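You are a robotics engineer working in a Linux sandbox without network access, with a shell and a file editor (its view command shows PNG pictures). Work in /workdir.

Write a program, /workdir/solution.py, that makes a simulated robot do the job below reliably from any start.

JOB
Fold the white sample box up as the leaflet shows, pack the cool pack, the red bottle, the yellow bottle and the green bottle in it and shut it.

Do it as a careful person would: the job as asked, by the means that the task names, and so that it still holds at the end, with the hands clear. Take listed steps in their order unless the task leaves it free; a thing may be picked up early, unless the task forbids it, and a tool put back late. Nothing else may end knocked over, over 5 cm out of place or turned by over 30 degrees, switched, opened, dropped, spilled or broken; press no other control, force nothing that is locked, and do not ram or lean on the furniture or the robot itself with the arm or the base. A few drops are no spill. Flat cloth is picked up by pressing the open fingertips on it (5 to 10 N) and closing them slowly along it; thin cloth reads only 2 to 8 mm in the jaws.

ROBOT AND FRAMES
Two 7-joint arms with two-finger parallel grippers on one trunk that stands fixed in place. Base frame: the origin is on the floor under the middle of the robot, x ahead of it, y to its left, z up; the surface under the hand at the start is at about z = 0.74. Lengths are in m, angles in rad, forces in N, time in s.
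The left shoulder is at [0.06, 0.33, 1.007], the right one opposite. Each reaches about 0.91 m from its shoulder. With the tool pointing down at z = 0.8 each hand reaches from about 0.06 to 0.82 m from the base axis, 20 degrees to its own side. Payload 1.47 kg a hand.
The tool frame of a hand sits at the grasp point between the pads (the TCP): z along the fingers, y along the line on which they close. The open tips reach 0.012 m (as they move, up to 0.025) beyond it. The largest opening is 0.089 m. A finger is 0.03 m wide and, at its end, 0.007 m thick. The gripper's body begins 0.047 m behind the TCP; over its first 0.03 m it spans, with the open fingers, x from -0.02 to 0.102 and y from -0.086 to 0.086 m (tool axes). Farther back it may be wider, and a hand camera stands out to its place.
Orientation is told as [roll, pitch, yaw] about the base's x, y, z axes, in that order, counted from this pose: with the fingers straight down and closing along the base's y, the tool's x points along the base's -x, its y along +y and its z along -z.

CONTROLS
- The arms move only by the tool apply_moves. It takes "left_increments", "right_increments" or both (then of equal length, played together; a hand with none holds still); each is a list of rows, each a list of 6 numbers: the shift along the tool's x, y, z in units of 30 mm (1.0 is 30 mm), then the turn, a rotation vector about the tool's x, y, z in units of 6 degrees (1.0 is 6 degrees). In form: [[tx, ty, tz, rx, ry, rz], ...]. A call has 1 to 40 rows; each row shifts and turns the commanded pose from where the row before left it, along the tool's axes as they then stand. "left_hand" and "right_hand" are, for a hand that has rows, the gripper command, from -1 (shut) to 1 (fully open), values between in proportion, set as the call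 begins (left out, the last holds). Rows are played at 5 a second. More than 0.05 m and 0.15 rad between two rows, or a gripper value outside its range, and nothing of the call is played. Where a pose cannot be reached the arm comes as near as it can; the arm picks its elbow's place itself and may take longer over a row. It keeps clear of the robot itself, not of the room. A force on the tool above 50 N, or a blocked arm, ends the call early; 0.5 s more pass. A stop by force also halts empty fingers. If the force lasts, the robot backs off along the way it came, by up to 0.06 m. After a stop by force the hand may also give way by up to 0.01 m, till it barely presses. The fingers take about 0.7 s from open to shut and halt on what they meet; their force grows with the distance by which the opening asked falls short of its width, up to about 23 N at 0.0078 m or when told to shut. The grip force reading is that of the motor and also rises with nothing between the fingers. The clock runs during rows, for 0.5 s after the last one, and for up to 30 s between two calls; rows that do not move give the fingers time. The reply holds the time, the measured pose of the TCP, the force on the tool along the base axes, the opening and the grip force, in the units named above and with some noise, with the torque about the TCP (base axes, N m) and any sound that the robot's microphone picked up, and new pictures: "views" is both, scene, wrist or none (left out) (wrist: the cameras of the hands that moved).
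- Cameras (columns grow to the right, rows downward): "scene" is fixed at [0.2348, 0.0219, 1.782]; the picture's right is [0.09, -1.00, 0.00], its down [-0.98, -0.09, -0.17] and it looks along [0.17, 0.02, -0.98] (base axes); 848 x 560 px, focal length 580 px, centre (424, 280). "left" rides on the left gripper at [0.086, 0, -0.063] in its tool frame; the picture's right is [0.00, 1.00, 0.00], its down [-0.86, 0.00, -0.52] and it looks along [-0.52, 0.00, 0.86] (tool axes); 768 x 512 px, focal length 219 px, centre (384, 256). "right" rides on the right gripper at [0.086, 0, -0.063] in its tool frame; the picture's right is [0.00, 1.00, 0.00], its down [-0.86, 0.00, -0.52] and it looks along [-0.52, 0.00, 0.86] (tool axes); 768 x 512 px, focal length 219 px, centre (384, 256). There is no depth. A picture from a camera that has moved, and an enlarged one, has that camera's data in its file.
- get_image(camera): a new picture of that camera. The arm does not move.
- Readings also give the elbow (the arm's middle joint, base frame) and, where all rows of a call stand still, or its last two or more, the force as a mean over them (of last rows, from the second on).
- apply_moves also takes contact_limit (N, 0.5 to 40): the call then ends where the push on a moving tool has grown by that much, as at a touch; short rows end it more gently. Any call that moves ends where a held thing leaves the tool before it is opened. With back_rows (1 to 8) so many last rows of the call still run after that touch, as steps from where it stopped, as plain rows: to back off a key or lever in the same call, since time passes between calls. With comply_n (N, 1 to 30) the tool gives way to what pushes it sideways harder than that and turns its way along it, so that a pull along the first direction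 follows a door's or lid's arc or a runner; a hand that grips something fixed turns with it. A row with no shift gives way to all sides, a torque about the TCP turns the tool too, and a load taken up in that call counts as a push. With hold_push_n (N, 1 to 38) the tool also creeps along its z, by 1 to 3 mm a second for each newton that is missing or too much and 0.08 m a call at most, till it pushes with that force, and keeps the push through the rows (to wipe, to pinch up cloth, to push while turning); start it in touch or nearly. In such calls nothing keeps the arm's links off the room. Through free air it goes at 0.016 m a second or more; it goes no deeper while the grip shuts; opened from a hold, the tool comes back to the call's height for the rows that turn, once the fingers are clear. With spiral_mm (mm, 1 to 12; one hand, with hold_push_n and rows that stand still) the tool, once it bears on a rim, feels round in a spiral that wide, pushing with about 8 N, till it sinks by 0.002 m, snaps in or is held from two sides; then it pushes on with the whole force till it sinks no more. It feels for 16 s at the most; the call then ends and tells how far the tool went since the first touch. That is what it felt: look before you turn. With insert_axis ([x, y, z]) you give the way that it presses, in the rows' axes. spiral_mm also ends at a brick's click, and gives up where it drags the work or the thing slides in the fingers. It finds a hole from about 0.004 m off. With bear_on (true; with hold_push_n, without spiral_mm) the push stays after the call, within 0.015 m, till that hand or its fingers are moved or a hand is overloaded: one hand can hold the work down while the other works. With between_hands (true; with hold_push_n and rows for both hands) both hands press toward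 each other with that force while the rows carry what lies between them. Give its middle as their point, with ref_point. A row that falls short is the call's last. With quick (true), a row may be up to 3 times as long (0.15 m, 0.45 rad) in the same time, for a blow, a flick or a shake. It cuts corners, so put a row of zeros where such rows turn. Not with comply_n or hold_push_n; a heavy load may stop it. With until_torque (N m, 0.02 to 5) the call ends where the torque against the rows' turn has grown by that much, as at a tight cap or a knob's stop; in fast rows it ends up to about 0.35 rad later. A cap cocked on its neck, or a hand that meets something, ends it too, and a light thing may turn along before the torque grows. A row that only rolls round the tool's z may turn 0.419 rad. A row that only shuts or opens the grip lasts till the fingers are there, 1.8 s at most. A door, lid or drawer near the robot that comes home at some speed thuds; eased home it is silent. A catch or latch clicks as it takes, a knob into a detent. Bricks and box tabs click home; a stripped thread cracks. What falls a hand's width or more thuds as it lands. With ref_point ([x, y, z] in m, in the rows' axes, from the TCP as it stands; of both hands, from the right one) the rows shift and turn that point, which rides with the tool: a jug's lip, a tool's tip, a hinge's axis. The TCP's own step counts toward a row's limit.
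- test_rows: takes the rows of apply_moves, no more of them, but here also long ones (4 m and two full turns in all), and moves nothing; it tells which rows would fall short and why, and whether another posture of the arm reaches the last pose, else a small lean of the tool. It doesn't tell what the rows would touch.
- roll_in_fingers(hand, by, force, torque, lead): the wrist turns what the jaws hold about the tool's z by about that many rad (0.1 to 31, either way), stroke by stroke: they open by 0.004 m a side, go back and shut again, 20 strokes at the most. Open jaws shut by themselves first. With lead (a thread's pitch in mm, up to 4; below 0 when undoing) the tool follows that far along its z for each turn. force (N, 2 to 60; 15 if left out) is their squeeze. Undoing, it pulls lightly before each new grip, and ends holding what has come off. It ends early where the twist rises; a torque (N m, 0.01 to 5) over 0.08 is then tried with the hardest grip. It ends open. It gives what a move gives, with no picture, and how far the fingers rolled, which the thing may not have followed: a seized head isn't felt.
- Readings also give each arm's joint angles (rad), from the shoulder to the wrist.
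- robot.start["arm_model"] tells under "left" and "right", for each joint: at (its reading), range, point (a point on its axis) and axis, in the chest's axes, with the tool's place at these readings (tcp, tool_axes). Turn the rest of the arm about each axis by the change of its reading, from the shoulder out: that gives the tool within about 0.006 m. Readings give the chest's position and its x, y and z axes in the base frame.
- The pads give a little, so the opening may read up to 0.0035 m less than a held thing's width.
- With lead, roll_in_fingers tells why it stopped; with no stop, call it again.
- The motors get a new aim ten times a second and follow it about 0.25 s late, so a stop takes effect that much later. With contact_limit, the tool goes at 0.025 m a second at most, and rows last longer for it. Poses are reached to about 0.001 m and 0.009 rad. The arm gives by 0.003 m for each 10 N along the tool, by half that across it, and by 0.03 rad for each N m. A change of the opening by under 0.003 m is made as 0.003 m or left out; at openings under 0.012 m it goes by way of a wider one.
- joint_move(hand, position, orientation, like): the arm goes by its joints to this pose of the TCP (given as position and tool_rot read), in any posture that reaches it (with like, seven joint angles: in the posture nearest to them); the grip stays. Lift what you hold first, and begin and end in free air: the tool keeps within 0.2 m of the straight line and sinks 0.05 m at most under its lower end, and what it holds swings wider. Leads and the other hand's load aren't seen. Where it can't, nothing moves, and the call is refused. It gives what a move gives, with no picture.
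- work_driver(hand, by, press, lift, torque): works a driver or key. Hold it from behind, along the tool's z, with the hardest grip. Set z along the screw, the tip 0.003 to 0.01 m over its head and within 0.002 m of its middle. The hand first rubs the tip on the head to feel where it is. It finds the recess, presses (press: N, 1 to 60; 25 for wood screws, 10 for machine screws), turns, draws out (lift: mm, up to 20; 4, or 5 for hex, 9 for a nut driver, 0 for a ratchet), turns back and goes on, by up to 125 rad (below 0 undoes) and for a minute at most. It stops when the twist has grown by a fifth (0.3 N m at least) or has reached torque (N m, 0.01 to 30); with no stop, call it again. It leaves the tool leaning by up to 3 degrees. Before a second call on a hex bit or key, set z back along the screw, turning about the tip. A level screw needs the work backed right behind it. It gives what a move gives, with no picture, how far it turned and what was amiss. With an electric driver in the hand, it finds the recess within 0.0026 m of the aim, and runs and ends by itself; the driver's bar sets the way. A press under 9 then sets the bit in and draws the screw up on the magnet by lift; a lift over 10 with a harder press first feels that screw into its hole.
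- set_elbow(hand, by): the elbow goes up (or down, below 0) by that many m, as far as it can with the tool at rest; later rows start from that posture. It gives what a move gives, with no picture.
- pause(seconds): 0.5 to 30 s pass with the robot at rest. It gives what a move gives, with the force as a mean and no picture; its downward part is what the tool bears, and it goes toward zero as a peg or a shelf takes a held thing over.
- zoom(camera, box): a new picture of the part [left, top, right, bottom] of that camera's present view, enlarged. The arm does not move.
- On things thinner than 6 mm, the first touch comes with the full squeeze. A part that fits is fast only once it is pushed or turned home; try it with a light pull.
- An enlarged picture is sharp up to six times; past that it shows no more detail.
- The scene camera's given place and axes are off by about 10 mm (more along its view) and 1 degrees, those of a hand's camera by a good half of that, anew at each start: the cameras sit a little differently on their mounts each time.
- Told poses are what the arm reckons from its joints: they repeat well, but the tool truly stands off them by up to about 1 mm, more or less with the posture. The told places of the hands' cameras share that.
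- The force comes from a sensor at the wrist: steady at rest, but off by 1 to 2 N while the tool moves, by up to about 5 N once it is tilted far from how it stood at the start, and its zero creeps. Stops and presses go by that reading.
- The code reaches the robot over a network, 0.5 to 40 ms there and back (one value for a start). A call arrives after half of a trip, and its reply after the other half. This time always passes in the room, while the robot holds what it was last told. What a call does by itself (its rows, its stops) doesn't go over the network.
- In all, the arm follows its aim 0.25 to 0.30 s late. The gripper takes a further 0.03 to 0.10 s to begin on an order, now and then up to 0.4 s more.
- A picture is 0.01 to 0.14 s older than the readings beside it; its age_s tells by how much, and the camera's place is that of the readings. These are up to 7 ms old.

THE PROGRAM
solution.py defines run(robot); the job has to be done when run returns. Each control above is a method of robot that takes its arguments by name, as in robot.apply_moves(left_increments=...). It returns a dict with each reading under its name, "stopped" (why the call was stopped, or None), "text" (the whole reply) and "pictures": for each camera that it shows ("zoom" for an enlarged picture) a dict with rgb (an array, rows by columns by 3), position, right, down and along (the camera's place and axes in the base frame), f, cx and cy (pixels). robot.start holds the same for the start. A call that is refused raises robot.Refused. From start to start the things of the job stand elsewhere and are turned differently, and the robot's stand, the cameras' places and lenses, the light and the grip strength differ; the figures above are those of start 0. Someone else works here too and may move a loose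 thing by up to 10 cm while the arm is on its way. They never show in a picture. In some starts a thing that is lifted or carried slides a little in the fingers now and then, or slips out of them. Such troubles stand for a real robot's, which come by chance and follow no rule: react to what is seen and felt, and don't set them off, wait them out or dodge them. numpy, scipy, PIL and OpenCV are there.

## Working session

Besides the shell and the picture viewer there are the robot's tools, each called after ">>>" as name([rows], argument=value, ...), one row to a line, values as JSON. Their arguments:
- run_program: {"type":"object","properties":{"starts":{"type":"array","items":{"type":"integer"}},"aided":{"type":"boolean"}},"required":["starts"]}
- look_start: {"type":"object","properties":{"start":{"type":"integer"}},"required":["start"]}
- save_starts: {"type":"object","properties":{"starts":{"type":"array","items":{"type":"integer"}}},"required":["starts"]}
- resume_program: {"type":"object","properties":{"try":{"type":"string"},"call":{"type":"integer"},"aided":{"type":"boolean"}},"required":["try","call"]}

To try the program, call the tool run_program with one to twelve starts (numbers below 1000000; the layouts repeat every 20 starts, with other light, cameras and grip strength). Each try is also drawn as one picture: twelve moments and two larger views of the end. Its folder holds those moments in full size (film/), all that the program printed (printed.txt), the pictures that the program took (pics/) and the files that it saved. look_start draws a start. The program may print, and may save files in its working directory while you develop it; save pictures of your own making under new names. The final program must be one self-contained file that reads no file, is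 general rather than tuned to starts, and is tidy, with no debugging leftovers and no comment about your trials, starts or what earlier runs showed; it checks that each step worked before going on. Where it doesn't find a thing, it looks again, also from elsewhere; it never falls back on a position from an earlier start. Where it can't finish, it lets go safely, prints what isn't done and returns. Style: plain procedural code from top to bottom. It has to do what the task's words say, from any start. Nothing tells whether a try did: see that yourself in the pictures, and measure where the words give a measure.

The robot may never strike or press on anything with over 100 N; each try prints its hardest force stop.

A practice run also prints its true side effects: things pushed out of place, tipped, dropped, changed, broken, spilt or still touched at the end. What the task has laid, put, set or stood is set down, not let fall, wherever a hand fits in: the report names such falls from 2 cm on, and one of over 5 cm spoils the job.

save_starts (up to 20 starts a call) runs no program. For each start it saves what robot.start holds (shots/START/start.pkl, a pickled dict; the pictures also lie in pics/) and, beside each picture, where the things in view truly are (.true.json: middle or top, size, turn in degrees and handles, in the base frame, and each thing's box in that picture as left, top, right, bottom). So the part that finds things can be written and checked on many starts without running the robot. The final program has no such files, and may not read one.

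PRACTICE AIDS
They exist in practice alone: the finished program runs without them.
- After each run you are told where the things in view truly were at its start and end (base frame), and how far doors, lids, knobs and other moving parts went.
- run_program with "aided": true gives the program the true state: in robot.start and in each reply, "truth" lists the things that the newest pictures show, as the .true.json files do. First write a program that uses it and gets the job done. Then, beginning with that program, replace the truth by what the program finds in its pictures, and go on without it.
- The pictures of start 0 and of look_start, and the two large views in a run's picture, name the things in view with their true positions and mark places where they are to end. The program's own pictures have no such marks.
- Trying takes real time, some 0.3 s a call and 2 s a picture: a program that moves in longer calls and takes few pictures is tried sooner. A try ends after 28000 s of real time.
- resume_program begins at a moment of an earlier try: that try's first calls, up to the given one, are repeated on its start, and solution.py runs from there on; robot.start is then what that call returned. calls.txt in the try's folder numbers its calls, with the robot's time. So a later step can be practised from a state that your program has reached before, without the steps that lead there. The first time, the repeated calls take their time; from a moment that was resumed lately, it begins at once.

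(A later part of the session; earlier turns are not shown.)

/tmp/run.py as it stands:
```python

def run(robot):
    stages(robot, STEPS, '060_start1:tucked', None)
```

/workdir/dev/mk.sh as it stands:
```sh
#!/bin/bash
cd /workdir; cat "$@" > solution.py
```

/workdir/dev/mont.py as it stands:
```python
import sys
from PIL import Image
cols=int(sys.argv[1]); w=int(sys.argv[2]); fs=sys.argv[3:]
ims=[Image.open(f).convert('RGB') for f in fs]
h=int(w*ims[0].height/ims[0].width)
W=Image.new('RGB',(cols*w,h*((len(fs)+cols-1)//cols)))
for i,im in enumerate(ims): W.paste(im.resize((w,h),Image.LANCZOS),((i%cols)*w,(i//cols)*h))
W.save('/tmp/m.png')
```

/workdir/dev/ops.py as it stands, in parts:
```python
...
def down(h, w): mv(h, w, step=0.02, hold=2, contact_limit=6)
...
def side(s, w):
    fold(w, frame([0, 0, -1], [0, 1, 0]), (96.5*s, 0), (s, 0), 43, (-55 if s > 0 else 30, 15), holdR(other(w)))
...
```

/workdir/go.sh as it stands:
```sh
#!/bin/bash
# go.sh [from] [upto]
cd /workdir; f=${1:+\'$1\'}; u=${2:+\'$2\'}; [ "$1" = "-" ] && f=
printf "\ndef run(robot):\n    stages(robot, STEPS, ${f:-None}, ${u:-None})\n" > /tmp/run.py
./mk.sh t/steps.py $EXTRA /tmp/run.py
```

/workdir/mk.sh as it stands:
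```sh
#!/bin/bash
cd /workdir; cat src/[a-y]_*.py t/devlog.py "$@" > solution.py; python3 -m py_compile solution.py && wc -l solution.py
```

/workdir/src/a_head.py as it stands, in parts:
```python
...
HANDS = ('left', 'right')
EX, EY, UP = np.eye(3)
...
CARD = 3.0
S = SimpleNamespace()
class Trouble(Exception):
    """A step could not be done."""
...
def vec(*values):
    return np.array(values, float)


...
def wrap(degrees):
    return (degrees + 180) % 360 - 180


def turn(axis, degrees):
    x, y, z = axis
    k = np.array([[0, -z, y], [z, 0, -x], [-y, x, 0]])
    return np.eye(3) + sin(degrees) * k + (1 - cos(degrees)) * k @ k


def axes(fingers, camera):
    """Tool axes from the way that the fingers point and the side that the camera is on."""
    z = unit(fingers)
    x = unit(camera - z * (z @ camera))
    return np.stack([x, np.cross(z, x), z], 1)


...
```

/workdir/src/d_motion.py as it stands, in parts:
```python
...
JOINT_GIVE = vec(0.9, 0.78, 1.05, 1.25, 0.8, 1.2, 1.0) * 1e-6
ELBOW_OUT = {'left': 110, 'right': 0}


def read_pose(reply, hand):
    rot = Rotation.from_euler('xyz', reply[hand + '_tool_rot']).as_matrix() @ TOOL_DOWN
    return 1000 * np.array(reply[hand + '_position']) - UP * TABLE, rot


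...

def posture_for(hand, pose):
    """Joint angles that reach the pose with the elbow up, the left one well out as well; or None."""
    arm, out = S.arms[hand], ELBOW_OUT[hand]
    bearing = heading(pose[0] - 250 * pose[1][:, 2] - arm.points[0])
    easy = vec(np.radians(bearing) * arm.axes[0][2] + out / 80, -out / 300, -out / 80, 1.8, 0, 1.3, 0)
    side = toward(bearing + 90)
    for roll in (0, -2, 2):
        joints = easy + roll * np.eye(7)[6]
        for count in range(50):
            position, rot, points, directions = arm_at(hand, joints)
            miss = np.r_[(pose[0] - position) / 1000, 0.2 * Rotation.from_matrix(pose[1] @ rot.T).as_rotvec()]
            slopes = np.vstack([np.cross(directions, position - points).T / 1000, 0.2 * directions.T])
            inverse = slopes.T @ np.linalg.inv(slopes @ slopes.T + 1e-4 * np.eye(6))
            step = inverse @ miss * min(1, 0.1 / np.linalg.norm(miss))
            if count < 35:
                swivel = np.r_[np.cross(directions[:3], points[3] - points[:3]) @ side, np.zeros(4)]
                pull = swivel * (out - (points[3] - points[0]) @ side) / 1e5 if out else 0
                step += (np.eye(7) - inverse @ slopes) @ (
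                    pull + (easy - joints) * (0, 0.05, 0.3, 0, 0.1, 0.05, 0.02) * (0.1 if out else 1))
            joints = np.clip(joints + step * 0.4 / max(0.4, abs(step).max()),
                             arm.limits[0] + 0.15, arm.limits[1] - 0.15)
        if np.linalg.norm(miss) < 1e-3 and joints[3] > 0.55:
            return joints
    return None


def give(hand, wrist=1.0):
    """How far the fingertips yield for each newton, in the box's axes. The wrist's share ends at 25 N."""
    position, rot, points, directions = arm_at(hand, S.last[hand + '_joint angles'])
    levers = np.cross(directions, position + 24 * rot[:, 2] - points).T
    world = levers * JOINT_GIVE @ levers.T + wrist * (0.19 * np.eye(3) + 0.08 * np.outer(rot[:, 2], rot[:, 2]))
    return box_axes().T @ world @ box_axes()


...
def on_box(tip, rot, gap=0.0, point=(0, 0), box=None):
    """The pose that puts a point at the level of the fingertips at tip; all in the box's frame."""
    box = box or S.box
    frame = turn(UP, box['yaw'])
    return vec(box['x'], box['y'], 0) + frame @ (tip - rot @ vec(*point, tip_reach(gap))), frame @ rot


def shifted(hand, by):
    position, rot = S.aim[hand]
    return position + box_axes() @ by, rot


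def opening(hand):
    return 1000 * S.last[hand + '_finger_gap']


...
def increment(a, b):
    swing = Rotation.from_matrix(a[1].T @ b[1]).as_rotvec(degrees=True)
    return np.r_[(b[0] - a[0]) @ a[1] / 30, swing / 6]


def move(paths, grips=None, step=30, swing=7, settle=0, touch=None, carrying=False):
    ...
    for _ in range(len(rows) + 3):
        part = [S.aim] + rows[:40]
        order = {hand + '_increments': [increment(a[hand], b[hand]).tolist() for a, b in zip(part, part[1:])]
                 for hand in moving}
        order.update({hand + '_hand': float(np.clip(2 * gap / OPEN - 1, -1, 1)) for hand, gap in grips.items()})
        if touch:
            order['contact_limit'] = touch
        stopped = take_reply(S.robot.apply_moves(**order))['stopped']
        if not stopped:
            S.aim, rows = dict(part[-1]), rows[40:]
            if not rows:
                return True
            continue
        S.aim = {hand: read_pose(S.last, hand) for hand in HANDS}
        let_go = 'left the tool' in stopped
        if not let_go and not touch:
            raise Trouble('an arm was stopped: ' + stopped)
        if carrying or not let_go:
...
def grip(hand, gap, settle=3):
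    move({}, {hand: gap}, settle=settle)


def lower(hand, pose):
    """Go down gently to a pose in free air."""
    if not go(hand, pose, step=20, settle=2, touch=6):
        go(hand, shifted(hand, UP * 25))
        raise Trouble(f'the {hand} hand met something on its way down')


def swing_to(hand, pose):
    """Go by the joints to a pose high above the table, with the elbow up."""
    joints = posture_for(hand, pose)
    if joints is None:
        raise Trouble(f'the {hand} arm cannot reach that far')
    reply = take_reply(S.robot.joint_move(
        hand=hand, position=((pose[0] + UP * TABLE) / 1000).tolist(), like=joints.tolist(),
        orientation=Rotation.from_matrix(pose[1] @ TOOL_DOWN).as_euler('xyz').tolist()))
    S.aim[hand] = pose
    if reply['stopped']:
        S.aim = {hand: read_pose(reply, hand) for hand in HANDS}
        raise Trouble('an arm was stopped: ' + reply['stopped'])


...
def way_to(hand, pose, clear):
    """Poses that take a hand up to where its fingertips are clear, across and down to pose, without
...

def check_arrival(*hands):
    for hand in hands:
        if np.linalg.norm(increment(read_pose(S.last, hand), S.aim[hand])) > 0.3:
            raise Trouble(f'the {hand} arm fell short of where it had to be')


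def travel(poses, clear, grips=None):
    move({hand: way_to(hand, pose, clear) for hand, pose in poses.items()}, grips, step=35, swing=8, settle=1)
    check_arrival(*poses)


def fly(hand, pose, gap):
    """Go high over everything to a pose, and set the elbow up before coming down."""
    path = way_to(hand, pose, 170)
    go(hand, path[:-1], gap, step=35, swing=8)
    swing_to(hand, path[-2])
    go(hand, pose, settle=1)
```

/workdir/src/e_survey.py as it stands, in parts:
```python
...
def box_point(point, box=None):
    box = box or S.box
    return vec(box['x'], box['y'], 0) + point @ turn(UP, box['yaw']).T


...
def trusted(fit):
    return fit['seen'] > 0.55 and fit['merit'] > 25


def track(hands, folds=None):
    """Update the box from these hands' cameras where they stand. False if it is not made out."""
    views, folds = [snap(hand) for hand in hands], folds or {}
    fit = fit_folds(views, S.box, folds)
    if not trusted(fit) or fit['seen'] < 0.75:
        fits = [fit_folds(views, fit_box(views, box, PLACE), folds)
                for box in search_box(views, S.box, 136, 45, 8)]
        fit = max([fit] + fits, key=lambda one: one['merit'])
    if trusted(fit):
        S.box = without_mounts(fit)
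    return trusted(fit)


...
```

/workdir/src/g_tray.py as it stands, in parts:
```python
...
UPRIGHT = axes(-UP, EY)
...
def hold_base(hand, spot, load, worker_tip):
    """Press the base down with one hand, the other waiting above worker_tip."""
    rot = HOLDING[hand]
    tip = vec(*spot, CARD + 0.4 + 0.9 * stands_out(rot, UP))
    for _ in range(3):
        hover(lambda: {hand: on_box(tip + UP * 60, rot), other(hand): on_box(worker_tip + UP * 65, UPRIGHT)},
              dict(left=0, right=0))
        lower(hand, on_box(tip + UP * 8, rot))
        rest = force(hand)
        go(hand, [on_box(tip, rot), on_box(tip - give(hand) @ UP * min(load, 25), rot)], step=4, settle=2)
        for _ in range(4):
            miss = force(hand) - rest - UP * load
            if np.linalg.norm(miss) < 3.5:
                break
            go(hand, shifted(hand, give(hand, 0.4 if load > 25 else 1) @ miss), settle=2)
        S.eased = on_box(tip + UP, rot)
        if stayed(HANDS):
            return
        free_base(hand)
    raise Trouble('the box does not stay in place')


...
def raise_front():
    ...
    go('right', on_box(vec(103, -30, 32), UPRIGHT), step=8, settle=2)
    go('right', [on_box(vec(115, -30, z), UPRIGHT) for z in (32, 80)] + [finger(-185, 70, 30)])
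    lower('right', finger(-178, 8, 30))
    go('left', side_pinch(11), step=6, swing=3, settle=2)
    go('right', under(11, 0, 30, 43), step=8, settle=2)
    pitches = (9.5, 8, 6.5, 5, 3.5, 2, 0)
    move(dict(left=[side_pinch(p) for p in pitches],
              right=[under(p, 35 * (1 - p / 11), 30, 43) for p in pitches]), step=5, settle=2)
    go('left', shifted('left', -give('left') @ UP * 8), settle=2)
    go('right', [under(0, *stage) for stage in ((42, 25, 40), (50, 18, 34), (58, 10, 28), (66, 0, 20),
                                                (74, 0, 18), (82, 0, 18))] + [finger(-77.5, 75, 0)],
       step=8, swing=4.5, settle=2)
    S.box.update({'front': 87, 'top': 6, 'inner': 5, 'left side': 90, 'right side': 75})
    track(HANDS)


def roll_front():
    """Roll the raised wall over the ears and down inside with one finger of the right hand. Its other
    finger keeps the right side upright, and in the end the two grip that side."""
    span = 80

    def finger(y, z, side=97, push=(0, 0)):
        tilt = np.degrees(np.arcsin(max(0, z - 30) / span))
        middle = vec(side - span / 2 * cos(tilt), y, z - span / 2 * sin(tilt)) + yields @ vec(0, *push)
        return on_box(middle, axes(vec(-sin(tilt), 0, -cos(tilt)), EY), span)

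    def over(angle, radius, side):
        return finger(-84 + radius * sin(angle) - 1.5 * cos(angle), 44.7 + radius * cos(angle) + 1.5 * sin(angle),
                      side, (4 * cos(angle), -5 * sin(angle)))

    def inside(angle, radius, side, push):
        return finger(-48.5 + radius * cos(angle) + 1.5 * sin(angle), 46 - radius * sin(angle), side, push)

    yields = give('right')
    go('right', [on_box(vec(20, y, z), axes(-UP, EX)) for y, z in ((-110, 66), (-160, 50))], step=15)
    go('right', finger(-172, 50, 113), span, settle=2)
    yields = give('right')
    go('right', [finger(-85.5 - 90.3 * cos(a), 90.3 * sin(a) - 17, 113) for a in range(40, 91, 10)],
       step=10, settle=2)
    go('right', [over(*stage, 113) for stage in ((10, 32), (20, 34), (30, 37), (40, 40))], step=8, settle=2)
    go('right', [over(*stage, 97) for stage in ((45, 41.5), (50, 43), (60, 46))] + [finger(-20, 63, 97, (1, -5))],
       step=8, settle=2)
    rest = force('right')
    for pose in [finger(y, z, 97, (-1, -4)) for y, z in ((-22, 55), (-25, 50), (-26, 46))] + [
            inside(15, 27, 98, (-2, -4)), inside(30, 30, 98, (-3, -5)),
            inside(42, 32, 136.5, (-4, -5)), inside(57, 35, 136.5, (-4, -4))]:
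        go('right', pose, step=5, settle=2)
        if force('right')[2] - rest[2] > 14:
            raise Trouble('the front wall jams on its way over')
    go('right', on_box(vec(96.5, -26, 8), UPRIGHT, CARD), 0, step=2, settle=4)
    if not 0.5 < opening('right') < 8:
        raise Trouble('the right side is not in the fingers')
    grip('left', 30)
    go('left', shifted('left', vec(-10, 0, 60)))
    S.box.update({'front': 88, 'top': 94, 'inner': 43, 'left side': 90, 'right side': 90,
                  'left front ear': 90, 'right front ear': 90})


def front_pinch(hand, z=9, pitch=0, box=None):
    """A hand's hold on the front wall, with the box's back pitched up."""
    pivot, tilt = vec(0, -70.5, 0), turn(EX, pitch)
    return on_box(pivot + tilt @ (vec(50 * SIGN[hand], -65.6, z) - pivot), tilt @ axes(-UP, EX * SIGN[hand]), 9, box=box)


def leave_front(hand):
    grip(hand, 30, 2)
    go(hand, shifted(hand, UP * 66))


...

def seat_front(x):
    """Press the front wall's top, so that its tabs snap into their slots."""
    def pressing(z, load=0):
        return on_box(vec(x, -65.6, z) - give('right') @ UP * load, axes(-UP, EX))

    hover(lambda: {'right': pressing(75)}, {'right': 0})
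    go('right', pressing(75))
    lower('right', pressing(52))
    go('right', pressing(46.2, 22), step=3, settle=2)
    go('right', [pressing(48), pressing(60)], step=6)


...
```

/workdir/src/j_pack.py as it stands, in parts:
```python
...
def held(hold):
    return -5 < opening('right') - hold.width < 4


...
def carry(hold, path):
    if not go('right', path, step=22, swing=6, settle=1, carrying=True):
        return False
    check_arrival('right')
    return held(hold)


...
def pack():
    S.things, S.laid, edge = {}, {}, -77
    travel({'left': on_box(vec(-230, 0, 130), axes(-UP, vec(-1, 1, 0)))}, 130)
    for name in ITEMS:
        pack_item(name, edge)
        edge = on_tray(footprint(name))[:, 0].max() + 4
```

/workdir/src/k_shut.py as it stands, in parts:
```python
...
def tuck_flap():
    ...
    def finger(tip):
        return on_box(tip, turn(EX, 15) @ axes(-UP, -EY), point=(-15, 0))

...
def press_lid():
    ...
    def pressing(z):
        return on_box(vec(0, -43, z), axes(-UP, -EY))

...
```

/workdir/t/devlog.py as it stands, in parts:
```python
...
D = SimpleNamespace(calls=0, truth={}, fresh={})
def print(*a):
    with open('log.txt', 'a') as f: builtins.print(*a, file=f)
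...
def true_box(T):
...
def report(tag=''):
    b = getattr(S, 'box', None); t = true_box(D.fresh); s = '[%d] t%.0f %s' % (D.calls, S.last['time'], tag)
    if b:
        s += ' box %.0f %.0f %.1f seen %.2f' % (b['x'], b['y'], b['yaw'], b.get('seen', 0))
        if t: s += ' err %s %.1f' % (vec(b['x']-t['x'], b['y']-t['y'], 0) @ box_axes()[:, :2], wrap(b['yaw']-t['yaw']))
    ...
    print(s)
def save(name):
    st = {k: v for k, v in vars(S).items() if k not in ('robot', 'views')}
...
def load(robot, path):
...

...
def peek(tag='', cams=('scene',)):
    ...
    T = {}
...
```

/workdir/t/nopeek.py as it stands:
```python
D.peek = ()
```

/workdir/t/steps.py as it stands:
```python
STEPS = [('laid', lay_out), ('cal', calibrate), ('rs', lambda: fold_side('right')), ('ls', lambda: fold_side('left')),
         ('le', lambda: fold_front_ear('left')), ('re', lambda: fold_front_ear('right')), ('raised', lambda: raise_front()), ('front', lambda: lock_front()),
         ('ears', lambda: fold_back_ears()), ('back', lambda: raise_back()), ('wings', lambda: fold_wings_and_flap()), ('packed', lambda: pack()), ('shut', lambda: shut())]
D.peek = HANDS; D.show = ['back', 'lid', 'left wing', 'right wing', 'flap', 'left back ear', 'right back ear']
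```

```bash
cd /workdir; python3 - <<'E'
p='src/d_motion.py'; s=open(p).read()
s=s.replace("ELBOW_OUT = {'left': 110, 'right': 0}\n","")
s=s.replace('''def posture_for(hand, pose):
    """Joint angles that reach the pose with the elbow up, the left one well out as well; or None."""
    arm, out = S.arms[hand], ELBOW_OUT[hand]
''','''def posture_for(hand, pose, out=0):
    """Joint angles that reach the pose with the elbow up and so far out to the left, or None."""
    arm = S.arms[hand]
''')
s=s.replace('''def swing_to(hand, pose):
    """Go by the joints to a pose high above the table, with the elbow up."""
    joints = posture_for(hand, pose)''','''def swing_to(hand, pose, out=0):
    """Go by the joints to a pose high above the table, with the elbow up."""
    joints = posture_for(hand, pose, out)''')
s=s.replace('''def fly(hand, pose, gap):
    """Go high over everything to a pose, and set the elbow up before coming down."""
    path = way_to(hand, pose, 170)
    go(hand, path[:-1], gap, step=35, swing=8)
    swing_to(hand, path[-2])''','''def fly(hand, pose, gap, out=0):
    """Go high over everything to a pose, and set the elbow right before coming down."""
    path = way_to(hand, pose, 170)
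    go(hand, path[:-1], gap, step=35, swing=8)
    swing_to(hand, path[-2], out)''')
s=s.replace('''        if not stopped:
            S.aim, rows''','''        if not stopped and 'out of reach' in S.last['text']:
            S.aim = {hand: read_pose(S.last, hand) for hand in HANDS}
            raise Trouble('an arm fell short of where it had to be')
        if not stopped:
            S.aim, rows''')
s=s.replace('''def check_arrival(*hands):
    for hand in hands:
        if np.linalg.norm(increment(read_pose(S.last, hand), S.aim[hand])) > 0.3:
            raise Trouble(f'the {hand} arm fell short of where it had to be')


''','').replace("    check_arrival(*poses)\n","")
open(p,'w').write(s)

p='src/j_pack.py'; s=open(p).read()
s=s.replace('''    if not go('right', path, step=22, swing=6, settle=1, carrying=True):
        return False
    check_arrival('right')
    return held(hold)
''','''    return go('right', path, step=22, swing=6, settle=1, carrying=True) and held(hold)
''')
s=s.replace("    travel({'left': on_box(vec(-230, 0, 130), axes(-UP, vec(-1, 1, 0)))}, 130)\n","    fly('left', on_box(vec(-230, 0, 170), axes(-UP, vec(-1, 1, 0))), 32, 110)\n")
open(p,'w').write(s)

p='src/k_shut.py'; s=open(p).read()
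s=s.replace("return on_box(tip, turn(EX, 15) @ axes(-UP, -EY), point=(-15, 0))","return on_box(tip + 12 * EX, turn(EY, 15) @ turn(EX, 15) @ axes(-UP, -EY), point=(-15, 0))")
s=s.replace("return on_box(vec(0, -43, z), axes(-UP, -EY))","return on_box(vec(0, -43, z + 1.8), turn(EY, 15) @ axes(-UP, -EY))")
open(p,'w').write(s)

p='src/e_survey.py'; s=open(p).read()
s=s.replace("""        fit = max([fit] + fits, key=lambda one: one['merit'])
""","""        best = max(fits, key=lambda one: one['merit'])
        if best['merit'] > 1.25 * fit['merit'] + 5 or not trusted(fit) and best['merit'] > fit['merit']:
            fit = best
""")
open(p,'w').write(s)

p='src/g_tray.py'; s=open(p).read()
s=s.replace("""    yields = give('right')
    go('right', [on_box(vec(20, y, z)""","""    go('left', shifted('left', -give('left') @ UP * 15), step=3, settle=2)
    yields = give('right')
    go('right', [on_box(vec(20, y, z)""")
open(p,'w').write(s)
E
cat > t/x.py <<'E'
D.peek = HANDS; D.show = ['front', 'top', 'inner', 'left side', 'right side', 'left front ear', 'right front ear']
_go = go
def go(*a, **k):
    r = _go(*a, **k); peek('[%d]' % D.calls, ('left', 'scene')); t = true_box(D.truth); print('    yaw %.1f' % wrap(t['yaw']-S.box['yaw'])); return r
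E
grep -c SHORT runs/060*/trace.txt | head -3; EXTRA=t/x.py ./go.sh 060_start2:raised front
```

```text
runs/060_start0/trace.txt:0
runs/060_start1/trace.txt:0
runs/060_start10/trace.txt:0
1759 solution.py
```

>>> resume_program(try="060_start2", call=139, aided=true)

```text
start 2: the program ran to its end; ended at 313 s after 58 calls; force stops 0; side effects: lab box front is still touched; lab box inner is still touched; lab box right side is still touched; picture: runs/063_start2/film.png
truly, at the start (base frame, m): white sample box middle [0.484, 0.243, 0.741], turned -48.0 degrees; cool pack middle [0.544, 0.017, 0.758], turned 109.0 degrees; white sample box inside top [0.485, 0.244, 0.743], turned -48.0 degrees; red bottle middle [0.638, -0.07, 0.763], turned 109.0 degrees; yellow bottle middle [0.581, -0.09, 0.763], turned 109.0 degrees; green bottle middle [0.524, -0.11, 0.763], turned 109.0 degrees; white sample box front wall middle [0.417, 0.182, 0.741], turned to -0.0 degrees (shut 90.0, open 0.0); white sample box wall top middle [0.398, 0.165, 0.741], turned to -0.0 degrees (shut 90.0, open 0.0); white sample box inner wall middle [0.38, 0.149, 0.741], turned to 0.0 degrees (shut 90.0, open 0.0); white sample box left front ear middle [0.336, 0.268, 0.741], turned to -0.0 degrees (shut 90.0, open 0.0); white sample box left side middle [0.404, 0.33, 0.741], turned to 0.0 degrees (shut 90.0, open 0.0); white sample box right front ear middle [0.495, 0.093, 0.741], turned to -0.0 degrees (shut 90.0, open 0.0); white sample board middle [0.563, -0.04, 0.744], turned 109.0 degrees; white sample box back wall middle [0.551, 0.304, 0.741], turned to -0.0 degrees (shut 90.0, open 0.0); white sample box right side middle [0.563, 0.156, 0.741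], turned to 0.0 degrees (shut 90.0, open 0.0); white sample box left back ear middle [0.471, 0.391, 0.741], turned to 0.0 degrees (shut 90.0, open 0.0)
truly, at the end (base frame, m): white sample box middle [0.447, 0.236, 0.742], turned -57.0 degrees; cool pack middle [0.544, 0.017, 0.758], turned 109.0 degrees; white sample box inside top [0.448, 0.237, 0.743], turned -57.0 degrees; red bottle middle [0.638, -0.07, 0.763], turned 109.0 degrees; yellow bottle middle [0.581, -0.09, 0.763], turned 109.0 degrees; green bottle middle [0.524, -0.11, 0.763], turned 109.0 degrees; white sample box left front ear middle [0.354, 0.26, 0.763], turned to 89.5 degrees (shut 90.0, open 0.0); white sample box right side middle [0.499, 0.155, 0.763], turned to 89.9 degrees (shut 90.0, open 0.0); white sample box inner wall middle [0.399, 0.206, 0.765], turned to 71.6 degrees (shut 90.0, open 0.0); white sample box wall top middle [0.391, 0.201, 0.785], turned to 89.5 degrees (shut 90.0, open 0.0); white sample box front wall middle [0.388, 0.199, 0.763], turned to 88.5 degrees (shut 90.0, open 0.0); white sample box right front ear middle [0.429, 0.142, 0.763], turned to 89.5 degrees (shut 90.0, open 0.0); white sample box left side middle [0.395, 0.318, 0.763], turned to 89.0 degrees (shut 90.0, open 0.0); white sample box right back ear middle [0.575, 0.203, 0.763], turned to -0.6 degrees (shut 90.0, open 0.0); white sample box back wall middle [0.523, 0.285, 0.742], turned to 0.0 degrees (shut 90.0, open 0.0); white sample box left back ear middle [0.469, 0.369, 0.763], turned to -6.1 degrees (shut 90.0, open 0.0)
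truly, parts that move: white sample box front wall turns from 90 (shut) to 0 (open) degrees: -0 at the start, -0.1 to 91.8 on the way, 88.5 at the end; white sample box wall top turns from 90 (shut) to 0 (open) degrees: -0 at the start, -0 to 97.9 on the way, 89.5 at the end; white sample box inner wall turns from 90 (shut) to 0 (open) degrees: 0 at the start, 0 to 71.6 on the way, 71.6 at the end; white sample box left front ear turns from 90 (shut) to 0 (open) degrees: -0 at the start, -19.5 to 169.9 on the way, 89.5 at the end; white sample box left side turns from 90 (shut) to 0 (open) degrees: 0 at the start, 0 to 143.7 on the way, 89 at the end; white sample box right front ear turns from 90 (shut) to 0 (open) degrees: -0 at the start, -11.4 to 167.9 on the way, 89.5 at the end; white sample box back wall turns from 90 (shut) to 0 (open) degrees: -0 at the start, -0 to 5.6 on the way, 0 at the end; white sample box right side turns from 90 (shut) to 0 (open) degrees: 0 at the start, 0 to 140.4 on the way, 89.9 at the end
FAILED in front 195 <run_path>.Trouble: the front wall does not close up
```

```bash
cd /workdir/runs/063_start2; sed 's/  */ /g' log.txt | tr -d '\n' | sed 's/\[\([0-9]*\)\] L/\n\1 L/g' | cut -c1-200 | head -28
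```

```text
140 L[-95.2 11.9 6.7] F[-1.7 0.2 24.7] R[ 19.3 -81.6 76.3] F[ 0.4 -1.3 -0.3] [ 1.3 -0.7] front 87 top 6 inner 5 ls 90 rs 72 lfe 89 rfe 88 yaw -0.2
143 L[-95.2 11.9 6.3] F[-1.2 1. 23.2] R[ 19.5 -161.1 50.8] F[0.1 0.1 0.2] [ 1.3 -1. ] front 45 top 1 inner 1 ls 90 rs 72 lfe 88 rfe 87 yaw -0.2
146 L[-95. 11.9 6.3] F[-0.9 0.8 23.2] R[ 74.4 -172.9 41.2] F[0.2 0.2 0.1] [ 1.4 -1.3] front 45 top 1 inner 1 ls 90 rs 72 lfe 88 rfe 87 yaw -0.7
149 L[-94.9 12. 6.1] F[-0.8 0.9 22.8] R[ 79.3 -87. 52.3] F[-0.7 -1.3 0. ] [ 1.4 -1.3] front 87 top 4 inner 3 ls 90 rs 72 lfe 89 rfe 88 yaw -0.7
152 L[-94.3 12.2 6.1] F[ 0.9 3.7 19.6] R[ 81.6 -61.3 52.3] F[ 0.9 -5.2 0.5] [2.5 0.9] front 92 top 22 inner 12 ls 89 rs 73 lfe 116 rfe 97 yaw 0.2
155 L[-95.7 12.5 5.9] F[-1.3 4.5 19.2] R[ 63.5 -20.3 46.4] F[ 2.1 -2. 3.2] [1. 3.] front 91 top 58 inner 11 ls 90 rs 90 lfe 100 rfe 100 yaw 1.4
158 L[-95.9 12. 5.8] F[-1.6 3.8 19.5] R[ 61.8 -22.3 44.3] F[1.6 1.5 4.1] [1. 1.1] front 90 top 66 inner 11 ls 90 rs 89 lfe 90 rfe 90 yaw 0.7
161 L[-95.9 11.5 5.8] F[-2.1 2. 21.3] R[ 60.7 -25.9 41.8] F[2. 1.7 3.7] [ 0.7 -0.6] front 86 top 75 inner 11 ls 90 rs 89 lfe 89 rfe 89 yaw 0.0
164 L[-95.8 11.4 5.8] F[-2.1 2. 21.3] R[ 60. -26.5 40. ] F[2.2 1. 3.3] [ 0.7 -0.8] front 85 top 80 inner 11 ls 90 rs 89 lfe 89 rfe 89 yaw -0.1
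167 L[-95.7 11.5 5.8] F[-2.1 2. 21.1] R[ 59.3 -23.6 36.4] F[ 1.3 -0. 4.1] [ 0.7 -0.8] front 88 top 84 inner 10 ls 90 rs 90 lfe 90 rfe 90 yaw -0.1
170 L[-95.7 11.5 5.7] F[-2.1 2. 21.1] R[ 59.2 -23.9 32.5] F[0.9 0.7 4.2] [ 0.7 -0.8] front 89 top 95 inner 10 ls 90 rs 90 lfe 90 rfe 90 yaw -0.1
173 L[-95.4 11.4 5.7] F[-1.1 2.2 20.6] R[ 93.5 -25.9 26.8] F[-3.6 3.1 5.2] [ 1.1 -1.3] front 89 top 98 inner 31 ls 90 rs 90 lfe 90 rfe 90 yaw -0.2
176 L[-95.1 11.4 5.7] F[-2.1 2.6 21.1] R[ 95.5 -30.1 19.4] F[-1.8 2.6 5.2] [ 1.3 -1.4] front 89 top 98 inner 46 ls 90 rs 90 lfe 90 rfe 90 yaw -0.6
179 L[-93.7 10.4 5.4] F[ 0.2 0.7 21.2] R[ 98. -26.9 8.5] F[ 1.6 -0.4 0.5] [ 2.3 -4. ] front 88 top 93 inner 46 ls 90 rs 90 lfe 89 rfe 89 yaw -1.3
183 L[-107.9 4.6 57. ] F[-0.3 0.2 -0.2] R[ 97.2 -27. 8.1] F[-0.2 0.2 0.3] [ 1.2 -5.8] front 88 top 93 inner 46 ls 90 rs 90 lfe 89 rfe 89 yaw -0.1
189 L[-49.8 -66.2 88.9] F[-0.2 0. -0.1] R[ 96.6 -22. 8.1] F[ 0.1 -0.1 0.3] [ 0.5 -1.5] front 88 top 94 inner 46 ls 90 rs 90 lfe 89 rfe 89 yaw 0.3
192 L[-50.1 -66.8 17.4] F[-0.3 0.1 -0. ] R[ 96.6 -22. 8.1] F[0. 0.1 0.2] [ 0.5 -1.5] front 88 top 94 inner 46 ls 90 rs 90 lfe 89 rfe 89 yaw 0.3ck (most recent call last): File "solution.py", line 1699
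```

```bash
cd /workdir; tail -5 runs/063_start2/trace.txt | sed 's/  */ /g' | cut -c1-200; grep -h "squeeze_front:1111" runs/060*/trace.txt | sed 's/  */ /g' | cut -c1-200; python3 - <<'E'
import pickle,glob
for r in sorted(glob.glob('/workdir/runs/060_start*')):
    g=[]
    for f in sorted(glob.glob(r+'/v*.pkl')):
        d=pickle.load(open(f,'rb'))['reply']
        if 0.002<d['left_finger_gap']<0.045: g.append((round(1000*d['left_finger_gap']),d['left_grasp_force']))
    print(r[-7:],sorted(set(g))[:5])
E
python3 dev/mont.py 2 700 $(ls runs/063_start2/pics/*.png | tail -2)
```

```text
193 peek:1730<lower:528<squeeze_front:1113 left true [ 0.5 -1.5] 0.3 front 88 top 94 inner 46 ls 90 lfe 89 lbe -6 rs 90 rfe 89
194 peek:1730<lower:528<squeeze_front:1113 scene true [ 0.5 -1.5] 0.3 front 88 top 94 inner 46 ls 90 lfe 89 lbe -6 rs 90 rfe 89
195 squeeze_front:1114<lock_front:1136 | L6 tip[-49.8 -65. 9. ] F[-1.5 2.1 2. ] g22.1
196 left true [ 0.8 -4.1] 1.3 front 88 top 90 inner 72 ls 89 lfe 90 lbe -6 rs 90 rfe 90
197 right true [ 0.8 -4.1] 1.3 front 88 top 90 inner 72 ls 89 lfe 90 lbe -6 rs 90 rfe 90
150 squeeze_front:1111<lock_front:1133 | L6 tip[-51. -65.1 9.6] F[-1.1 1.6 0.8] g14.1
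177 squeeze_front:1111<lock_front:1133 | L6 tip[-49.5 -65.4 7.6] F[-0.5 -0.9 0.2] g9.2
150 squeeze_front:1111<lock_front:1133 | L6 tip[-50.1 -67.9 7.2] F[-0.1 -3.3 -0.3] g9.7 | R0 tip[ 96.2 -23.2 9.2] F[-0.4 3.3 -0.1] g3.2
175 squeeze_front:1111<lock_front:1133 | L6 tip[-50.3 -66.3 8.4] F[-0.6 0.5 -0.1] g9.2
173 squeeze_front:1111<lock_front:1133 | L6 tip[-50.9 -65.3 7.4] F[-1.3 1.3 0.3] g14.5
184 squeeze_front:1111<lock_front:1133 | L6 tip[-52.1 -65.2 7.1] F[-0.6 0.4 0.4] g9.2
162 squeeze_front:1111<lock_front:1133 | L6 tip[-50.1 -65.8 9.1] F[-1.7 0.2 3. ] g9.2
160 squeeze_front:1111<lock_front:1133 | L6 tip[-49.2 -65.6 8.3] F[0.2 1.6 0.2] g9.1
_start0 [(3, 20.5), (14, 22.5)]
_start1 [(3, 25.1), (9, 27.4), (9, 27.8), (30, 0.0), (30, 0.1)]
start10 [(3, 25.2), (9, 27.6), (9, 27.9), (30, 0.0), (30, 0.1)]
_start2 [(3, 17.2), (3, 17.3)]
_start3 [(3, 22.5), (30, 0.0), (30, 0.1), (30, 0.2)]
_start4 [(3, 24.9), (14, 25.8)]
_start5 [(3, 21.1), (9, 23.8), (30, 0.0), (30, 0.1), (30, 0.2)]
_start7 [(3, 25.5), (9, 28.1), (9, 28.2), (30, 0.0), (30, 0.1)]
_start8 [(3, 19.4), (9, 22.1), (9, 22.2), (30, 0.0), (30, 0.1)]
_start9 [(3, 19.8), (3, 20.5)]
```

View /tmp/m.png

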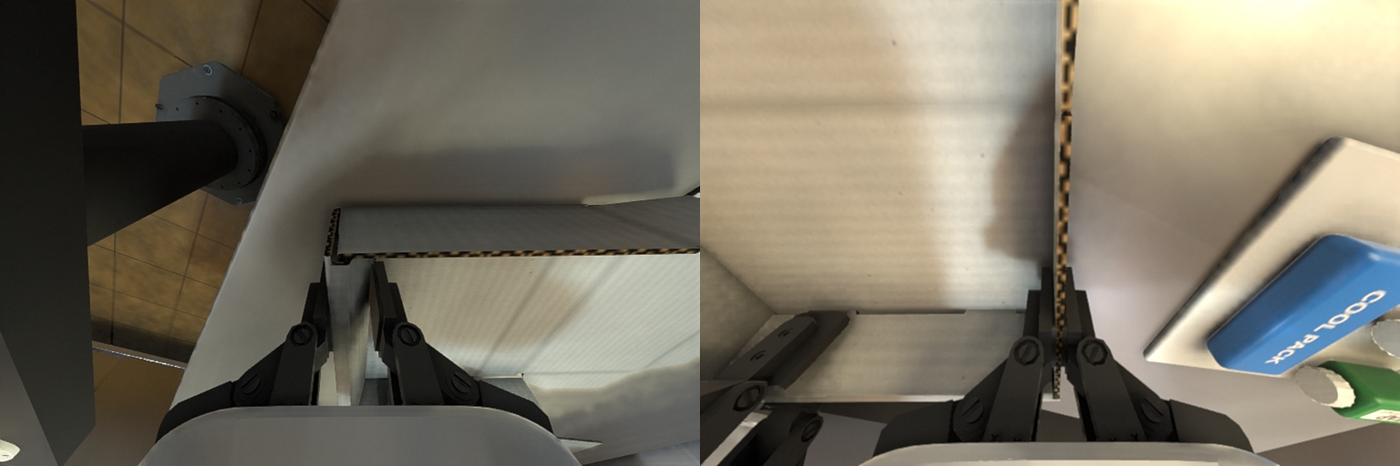

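```bash
cd /workdir; cat > t/x.py <<'E'
D.peek = HANDS; D.show = ['front', 'top', 'inner', 'left side', 'right side']
def squeeze_front():
    def pk(t): peek(t+' g%.1f' % opening('left'), ('left', 'right'))
    S.box.update(zip('xy', box_point(-6 * EY)))
    travel({'left': front_pinch('left', 80)}, 70, {'left': 80})
    track(HANDS, {'inner': (20, 100)}); report('tr')
    go('left', front_pinch('left', 80))
    lower('left', front_pinch('left')); save('sq')
    grip('left', 0, 5); pk('first')
    grip('left', 0, 10); pk('wait')
    for k in range(3):
        go('left', front_pinch('left', 13), settle=3); pk('lift')
        go('left', front_pinch('left', 9), settle=3); pk('down')
    raise Trouble('x')
E
EXTRA=t/x.py ./go.sh 060_start2:raised front
```

```text
1769 solution.py
```

>>> resume_program(try="060_start2", call=139, aided=true)

```text
start 2: the program ran to its end; ended at 326 s after 47 calls; force stops 0; side effects: lab box is still touched; lab box front is still touched; lab box inner is still touched; lab box right side is still touched; picture: runs/064_start2/film.png
truly, at the start (base frame, m): white sample box middle [0.484, 0.243, 0.741], turned -48.0 degrees; cool pack middle [0.544, 0.017, 0.758], turned 109.0 degrees; white sample box inside top [0.485, 0.244, 0.743], turned -48.0 degrees; red bottle middle [0.638, -0.07, 0.763], turned 109.0 degrees; yellow bottle middle [0.581, -0.09, 0.763], turned 109.0 degrees; green bottle middle [0.524, -0.11, 0.763], turned 109.0 degrees; white sample box front wall middle [0.417, 0.182, 0.741], turned to -0.0 degrees (shut 90.0, open 0.0); white sample box wall top middle [0.398, 0.165, 0.741], turned to -0.0 degrees (shut 90.0, open 0.0); white sample box inner wall middle [0.38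, 0.149, 0.741], turned to 0.0 degrees (shut 90.0, open 0.0); white sample box left front ear middle [0.336, 0.268, 0.741], turned to -0.0 degrees (shut 90.0, open 0.0); white sample box left side middle [0.404, 0.33, 0.741], turned to 0.0 degrees (shut 90.0, open 0.0); white sample box right front ear middle [0.495, 0.093, 0.741], turned to -0.0 degrees (shut 90.0, open 0.0); white sample board middle [0.563, -0.04, 0.744], turned 109.0 degrees; white sample box back wall middle [0.551, 0.304, 0.741], turned to -0.0 degrees (shut 90.0, open 0.0); white sample box right side middle [0.563, 0.156, 0.741], turned to 0.0 degrees (shut 90.0, open 0.0); white sample box left back ear middle [0.471, 0.391, 0.741], turned to 0.0 degrees (shut 90.0, open 0.0)
truly, at the end (base frame, m): white sample box middle [0.447, 0.236, 0.745], turned -58.0 degrees; cool pack middle [0.544, 0.017, 0.758], turned 109.0 degrees; white sample box inside top [0.448, 0.236, 0.746], turned -58.0 degrees; red bottle middle [0.638, -0.07, 0.763], turned 109.0 degrees; yellow bottle middle [0.581, -0.09, 0.763], turned 109.0 degrees; green bottle middle [0.524, -0.11, 0.763], turned 109.0 degrees; white sample box left front ear middle [0.355, 0.26, 0.77], turned to 89.6 degrees (shut 90.0, open 0.0); white sample box right side middle [0.498, 0.154, 0.763], turned to 91.8 degrees (shut 90.0, open 0.0); white sample box inner wall middle [0.394, 0.202, 0.769], turned to 107.9 degrees (shut 90.0, open 0.0); white sample box front wall middle [0.389, 0.198, 0.767], turned to 89.9 degrees (shut 90.0, open 0.0); white sample box wall top middle [0.392, 0.2, 0.789], turned to 72.4 degrees (shut 90.0, open 0.0); white sample box right front ear middle [0.428, 0.142, 0.764], turned to 89.6 degrees (shut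 90.0, open 0.0); white sample box left side middle [0.396, 0.317, 0.77], turned to 88.3 degrees (shut 90.0, open 0.0); white sample box right back ear middle [0.575, 0.201, 0.763], turned to -0.6 degrees (shut 90.0, open 0.0); white sample box back wall middle [0.524, 0.283, 0.745], turned to 0.6 degrees (shut 90.0, open 0.0); white sample box left back ear middle [0.471, 0.367, 0.769], turned to -6.1 degrees (shut 90.0, open 0.0)
truly, parts that move: white sample box front wall turns from 90 (shut) to 0 (open) degrees: -0 at the start, -0 to 91.7 on the way, 89.9 at the end; white sample box wall top turns from 90 (shut) to 0 (open) degrees: -0 at the start, -0 to 97.9 on the way, 72.4 at the end; white sample box inner wall turns from 90 (shut) to 0 (open) degrees: 0 at the start, 0 to 109.1 on the way, 107.9 at the end; white sample box left front ear turns from 90 (shut) to 0 (open) degrees: -0 at the start, -0 to 114.7 on the way, 89.6 at the end; white sample box left side turns from 90 (shut) to 0 (open) degrees: 0 at the start, 0 to 91.2 on the way, 88.3 at the end; white sample box right front ear turns from 90 (shut) to 0 (open) degrees: -0 at the start, -0 to 99.2 on the way, 89.6 at the end; white sample box back wall turns from 90 (shut) to 0 (open) degrees: -0 at the start, -0 to 0.6 on the way, 0.6 at the end; white sample box right side turns from 90 (shut) to 0 (open) degrees: 0 at the start, 0 to 91.8 on the way, 91.8 at the end
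FAILED in front 184 <run_path>.Trouble: x
```

```bash
cd /workdir/runs/064_start2; sed 's/  */ /g' log.txt | cut -c1-200 | head -10; grep "squeeze" trace.txt | head -6 | cut -c1-50
```

```text
[158] t305 tr box 449 236 -57.8 seen 0.65 err [0.7 1.9] 0.2 front 85/87 top 96/92 inner 40/41 ls 88/90 lfe 90/? lbe -5/-6 rs 90/90 rfe 90/89
first g9.2 L[-50.5 -67.7 8.2] F[-0.9 1.7 -0.1] R[ 95.5 -19.9 8.8] F[ 0.4 -1.9 1.9] [-0.7 -2.1] front 90 top 71 inner 109 ls 88 rs 91
wait g9.2 L[-50.8 -67.6 8.4] F[-1.6 -0.5 -0.1] R[ 95.3 -20.1 8.7] F[1.3 0.6 1.3] [-0.8 -2. ] front 90 top 72 inner 109 ls 88 rs 91
lift g9.2 L[-51.3 -67. 12. ] F[-1.4 -0.1 -3.6] R[ 94.6 -19.6 10.3] F[1.5 0.3 3.5] [-1.3 -1.7] front 90 top 72 inner 108 ls 88 rs 92
down g9.2 L[-50.3 -67. 8.4] F[-2.2 -1. -0.8] R[ 95.8 -20.2 8.6] F[2.3 1.4 1.2] [-0.4 -1.8] front 90 top 72 inner 108 ls 88 rs 92
lift g9.2 L[-51. -67.2 11.8] F[-1.9 -0. -3.3] R[ 94.6 -19.9 10.3] F[1.9 0.2 3.4] [-1.4 -1.9] front 90 top 72 inner 108 ls 88 rs 92
down g9.2 L[-49.9 -66.8 8.5] F[-2.8 -1.4 -0.7] R[ 95.9 -20. 8.7] F[2.6 1.6 1.2] [ 0.1 -1.7] front 90 top 72 inner 108 ls 88 rs 92
lift g9.2 L[-51.1 -67.3 12.2] F[-2. -0. -3.6] R[ 94.6 -20. 10.3] F[1.9 0.2 3.5] [-1.6 -2.1] front 90 top 72 inner 108 ls 88 rs 92
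down g9.2 L[-50.2 -67.1 9.1] F[-2.4 -1.1 -1. ] R[ 95.6 -20. 8.7] F[2.4 1. 1.2] [-0.4 -1.8] front 90 top 72 inner 108 ls 88 rs 92
Traceback (most recent call last):
156 travel:573<squeeze_front:1757<lock_front:1136 
157 track:692<squeeze_front:1758<lock_front:1136 l
158 track:692<squeeze_front:1758<lock_front:1136 r
159 squeeze_front:1759<lock_front:1136 | L1 tip[-5
160 lower:528<squeeze_front:1760<lock_front:1136 |
161 squeeze_front:1761<lock_front:1136 | L6 tip[-5
```

```bash
cd /workdir; python3 - <<'E'
p='src/g_tray.py'; s=open(p).read()
s=s.replace("""    go('left', shifted('left', -give('left') @ UP * 15), step=3, settle=2)
    yields = give('right')""","""    yields = give('right')""")
s=s.replace("""    go('left', shifted('left', -give('left') @ UP * 8), settle=2)
""","""    go('left', shifted('left', -give('left') @ UP * 22), step=3, settle=2)
""")
s=s.replace('''finger keeps the right side upright, and in the end the two grip that side."""''','''finger keeps the right side upright, and in the end the two grip that side. False if they do not."""''')
a=s.index("            raise Trouble('the front wall jams on its way over')"); b=s.index("def front_pinch")
s=s[:a]+'''            return False
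    go('right', on_box(vec(96.5, -26, 8), UPRIGHT, CARD), 0, step=2, settle=4)
    return 0.5 < opening('right') < 8


'''+s[b:]
a=s.index("def squeeze_front"); b=s.index("def seat_front")
s=s[:a]+'''def squeeze_front():
    """Pinch the inner wall flat against the ears with the left hand."""
    travel({'left': front_pinch('left', 80)}, 70, {'left': 82})
    track(HANDS, {'inner': (20, 100)})
    go('left', front_pinch('left', 80))
    lower('left', front_pinch('left', 11.5))
    go('left', front_pinch('left', 10), 36, settle=2)
    for _ in range(6):
        go('left', front_pinch('left', 8), 0, settle=5)
        if 6 < opening('left') < 11.5:
            leave_front('left')
            S.box.update(front=90, top=78, inner=101)
            return
        grip('left', opening('left') + 6)
    raise Trouble('the front wall does not close up')


'''+s[b:]
s=s.replace('''    roll_front()
    squeeze_front()
''','''    for _ in range(3):
        if roll_front():
            break
        go('right', shifted('right', UP * 70), 80, step=15)
        go('right', on_box(vec(20, -90, 110), axes(-UP, EX)), 0)
    else:
        raise Trouble('the front wall does not roll over')
    grip('left', 30)
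    go('left', shifted('left', vec(-10, 0, 60)))
    S.box.update({'front': 88, 'top': 94, 'inner': 43, 'left side': 90, 'right side': 90,
                  'left front ear': 90, 'right front ear': 90})
    S.box.update(zip('xy', box_point(-5 * EY)))
    squeeze_front()
''')
open(p,'w').write(s)
E
EXTRA=t/nopeek.py ./go.sh -
```

```text
1765 solution.py
```

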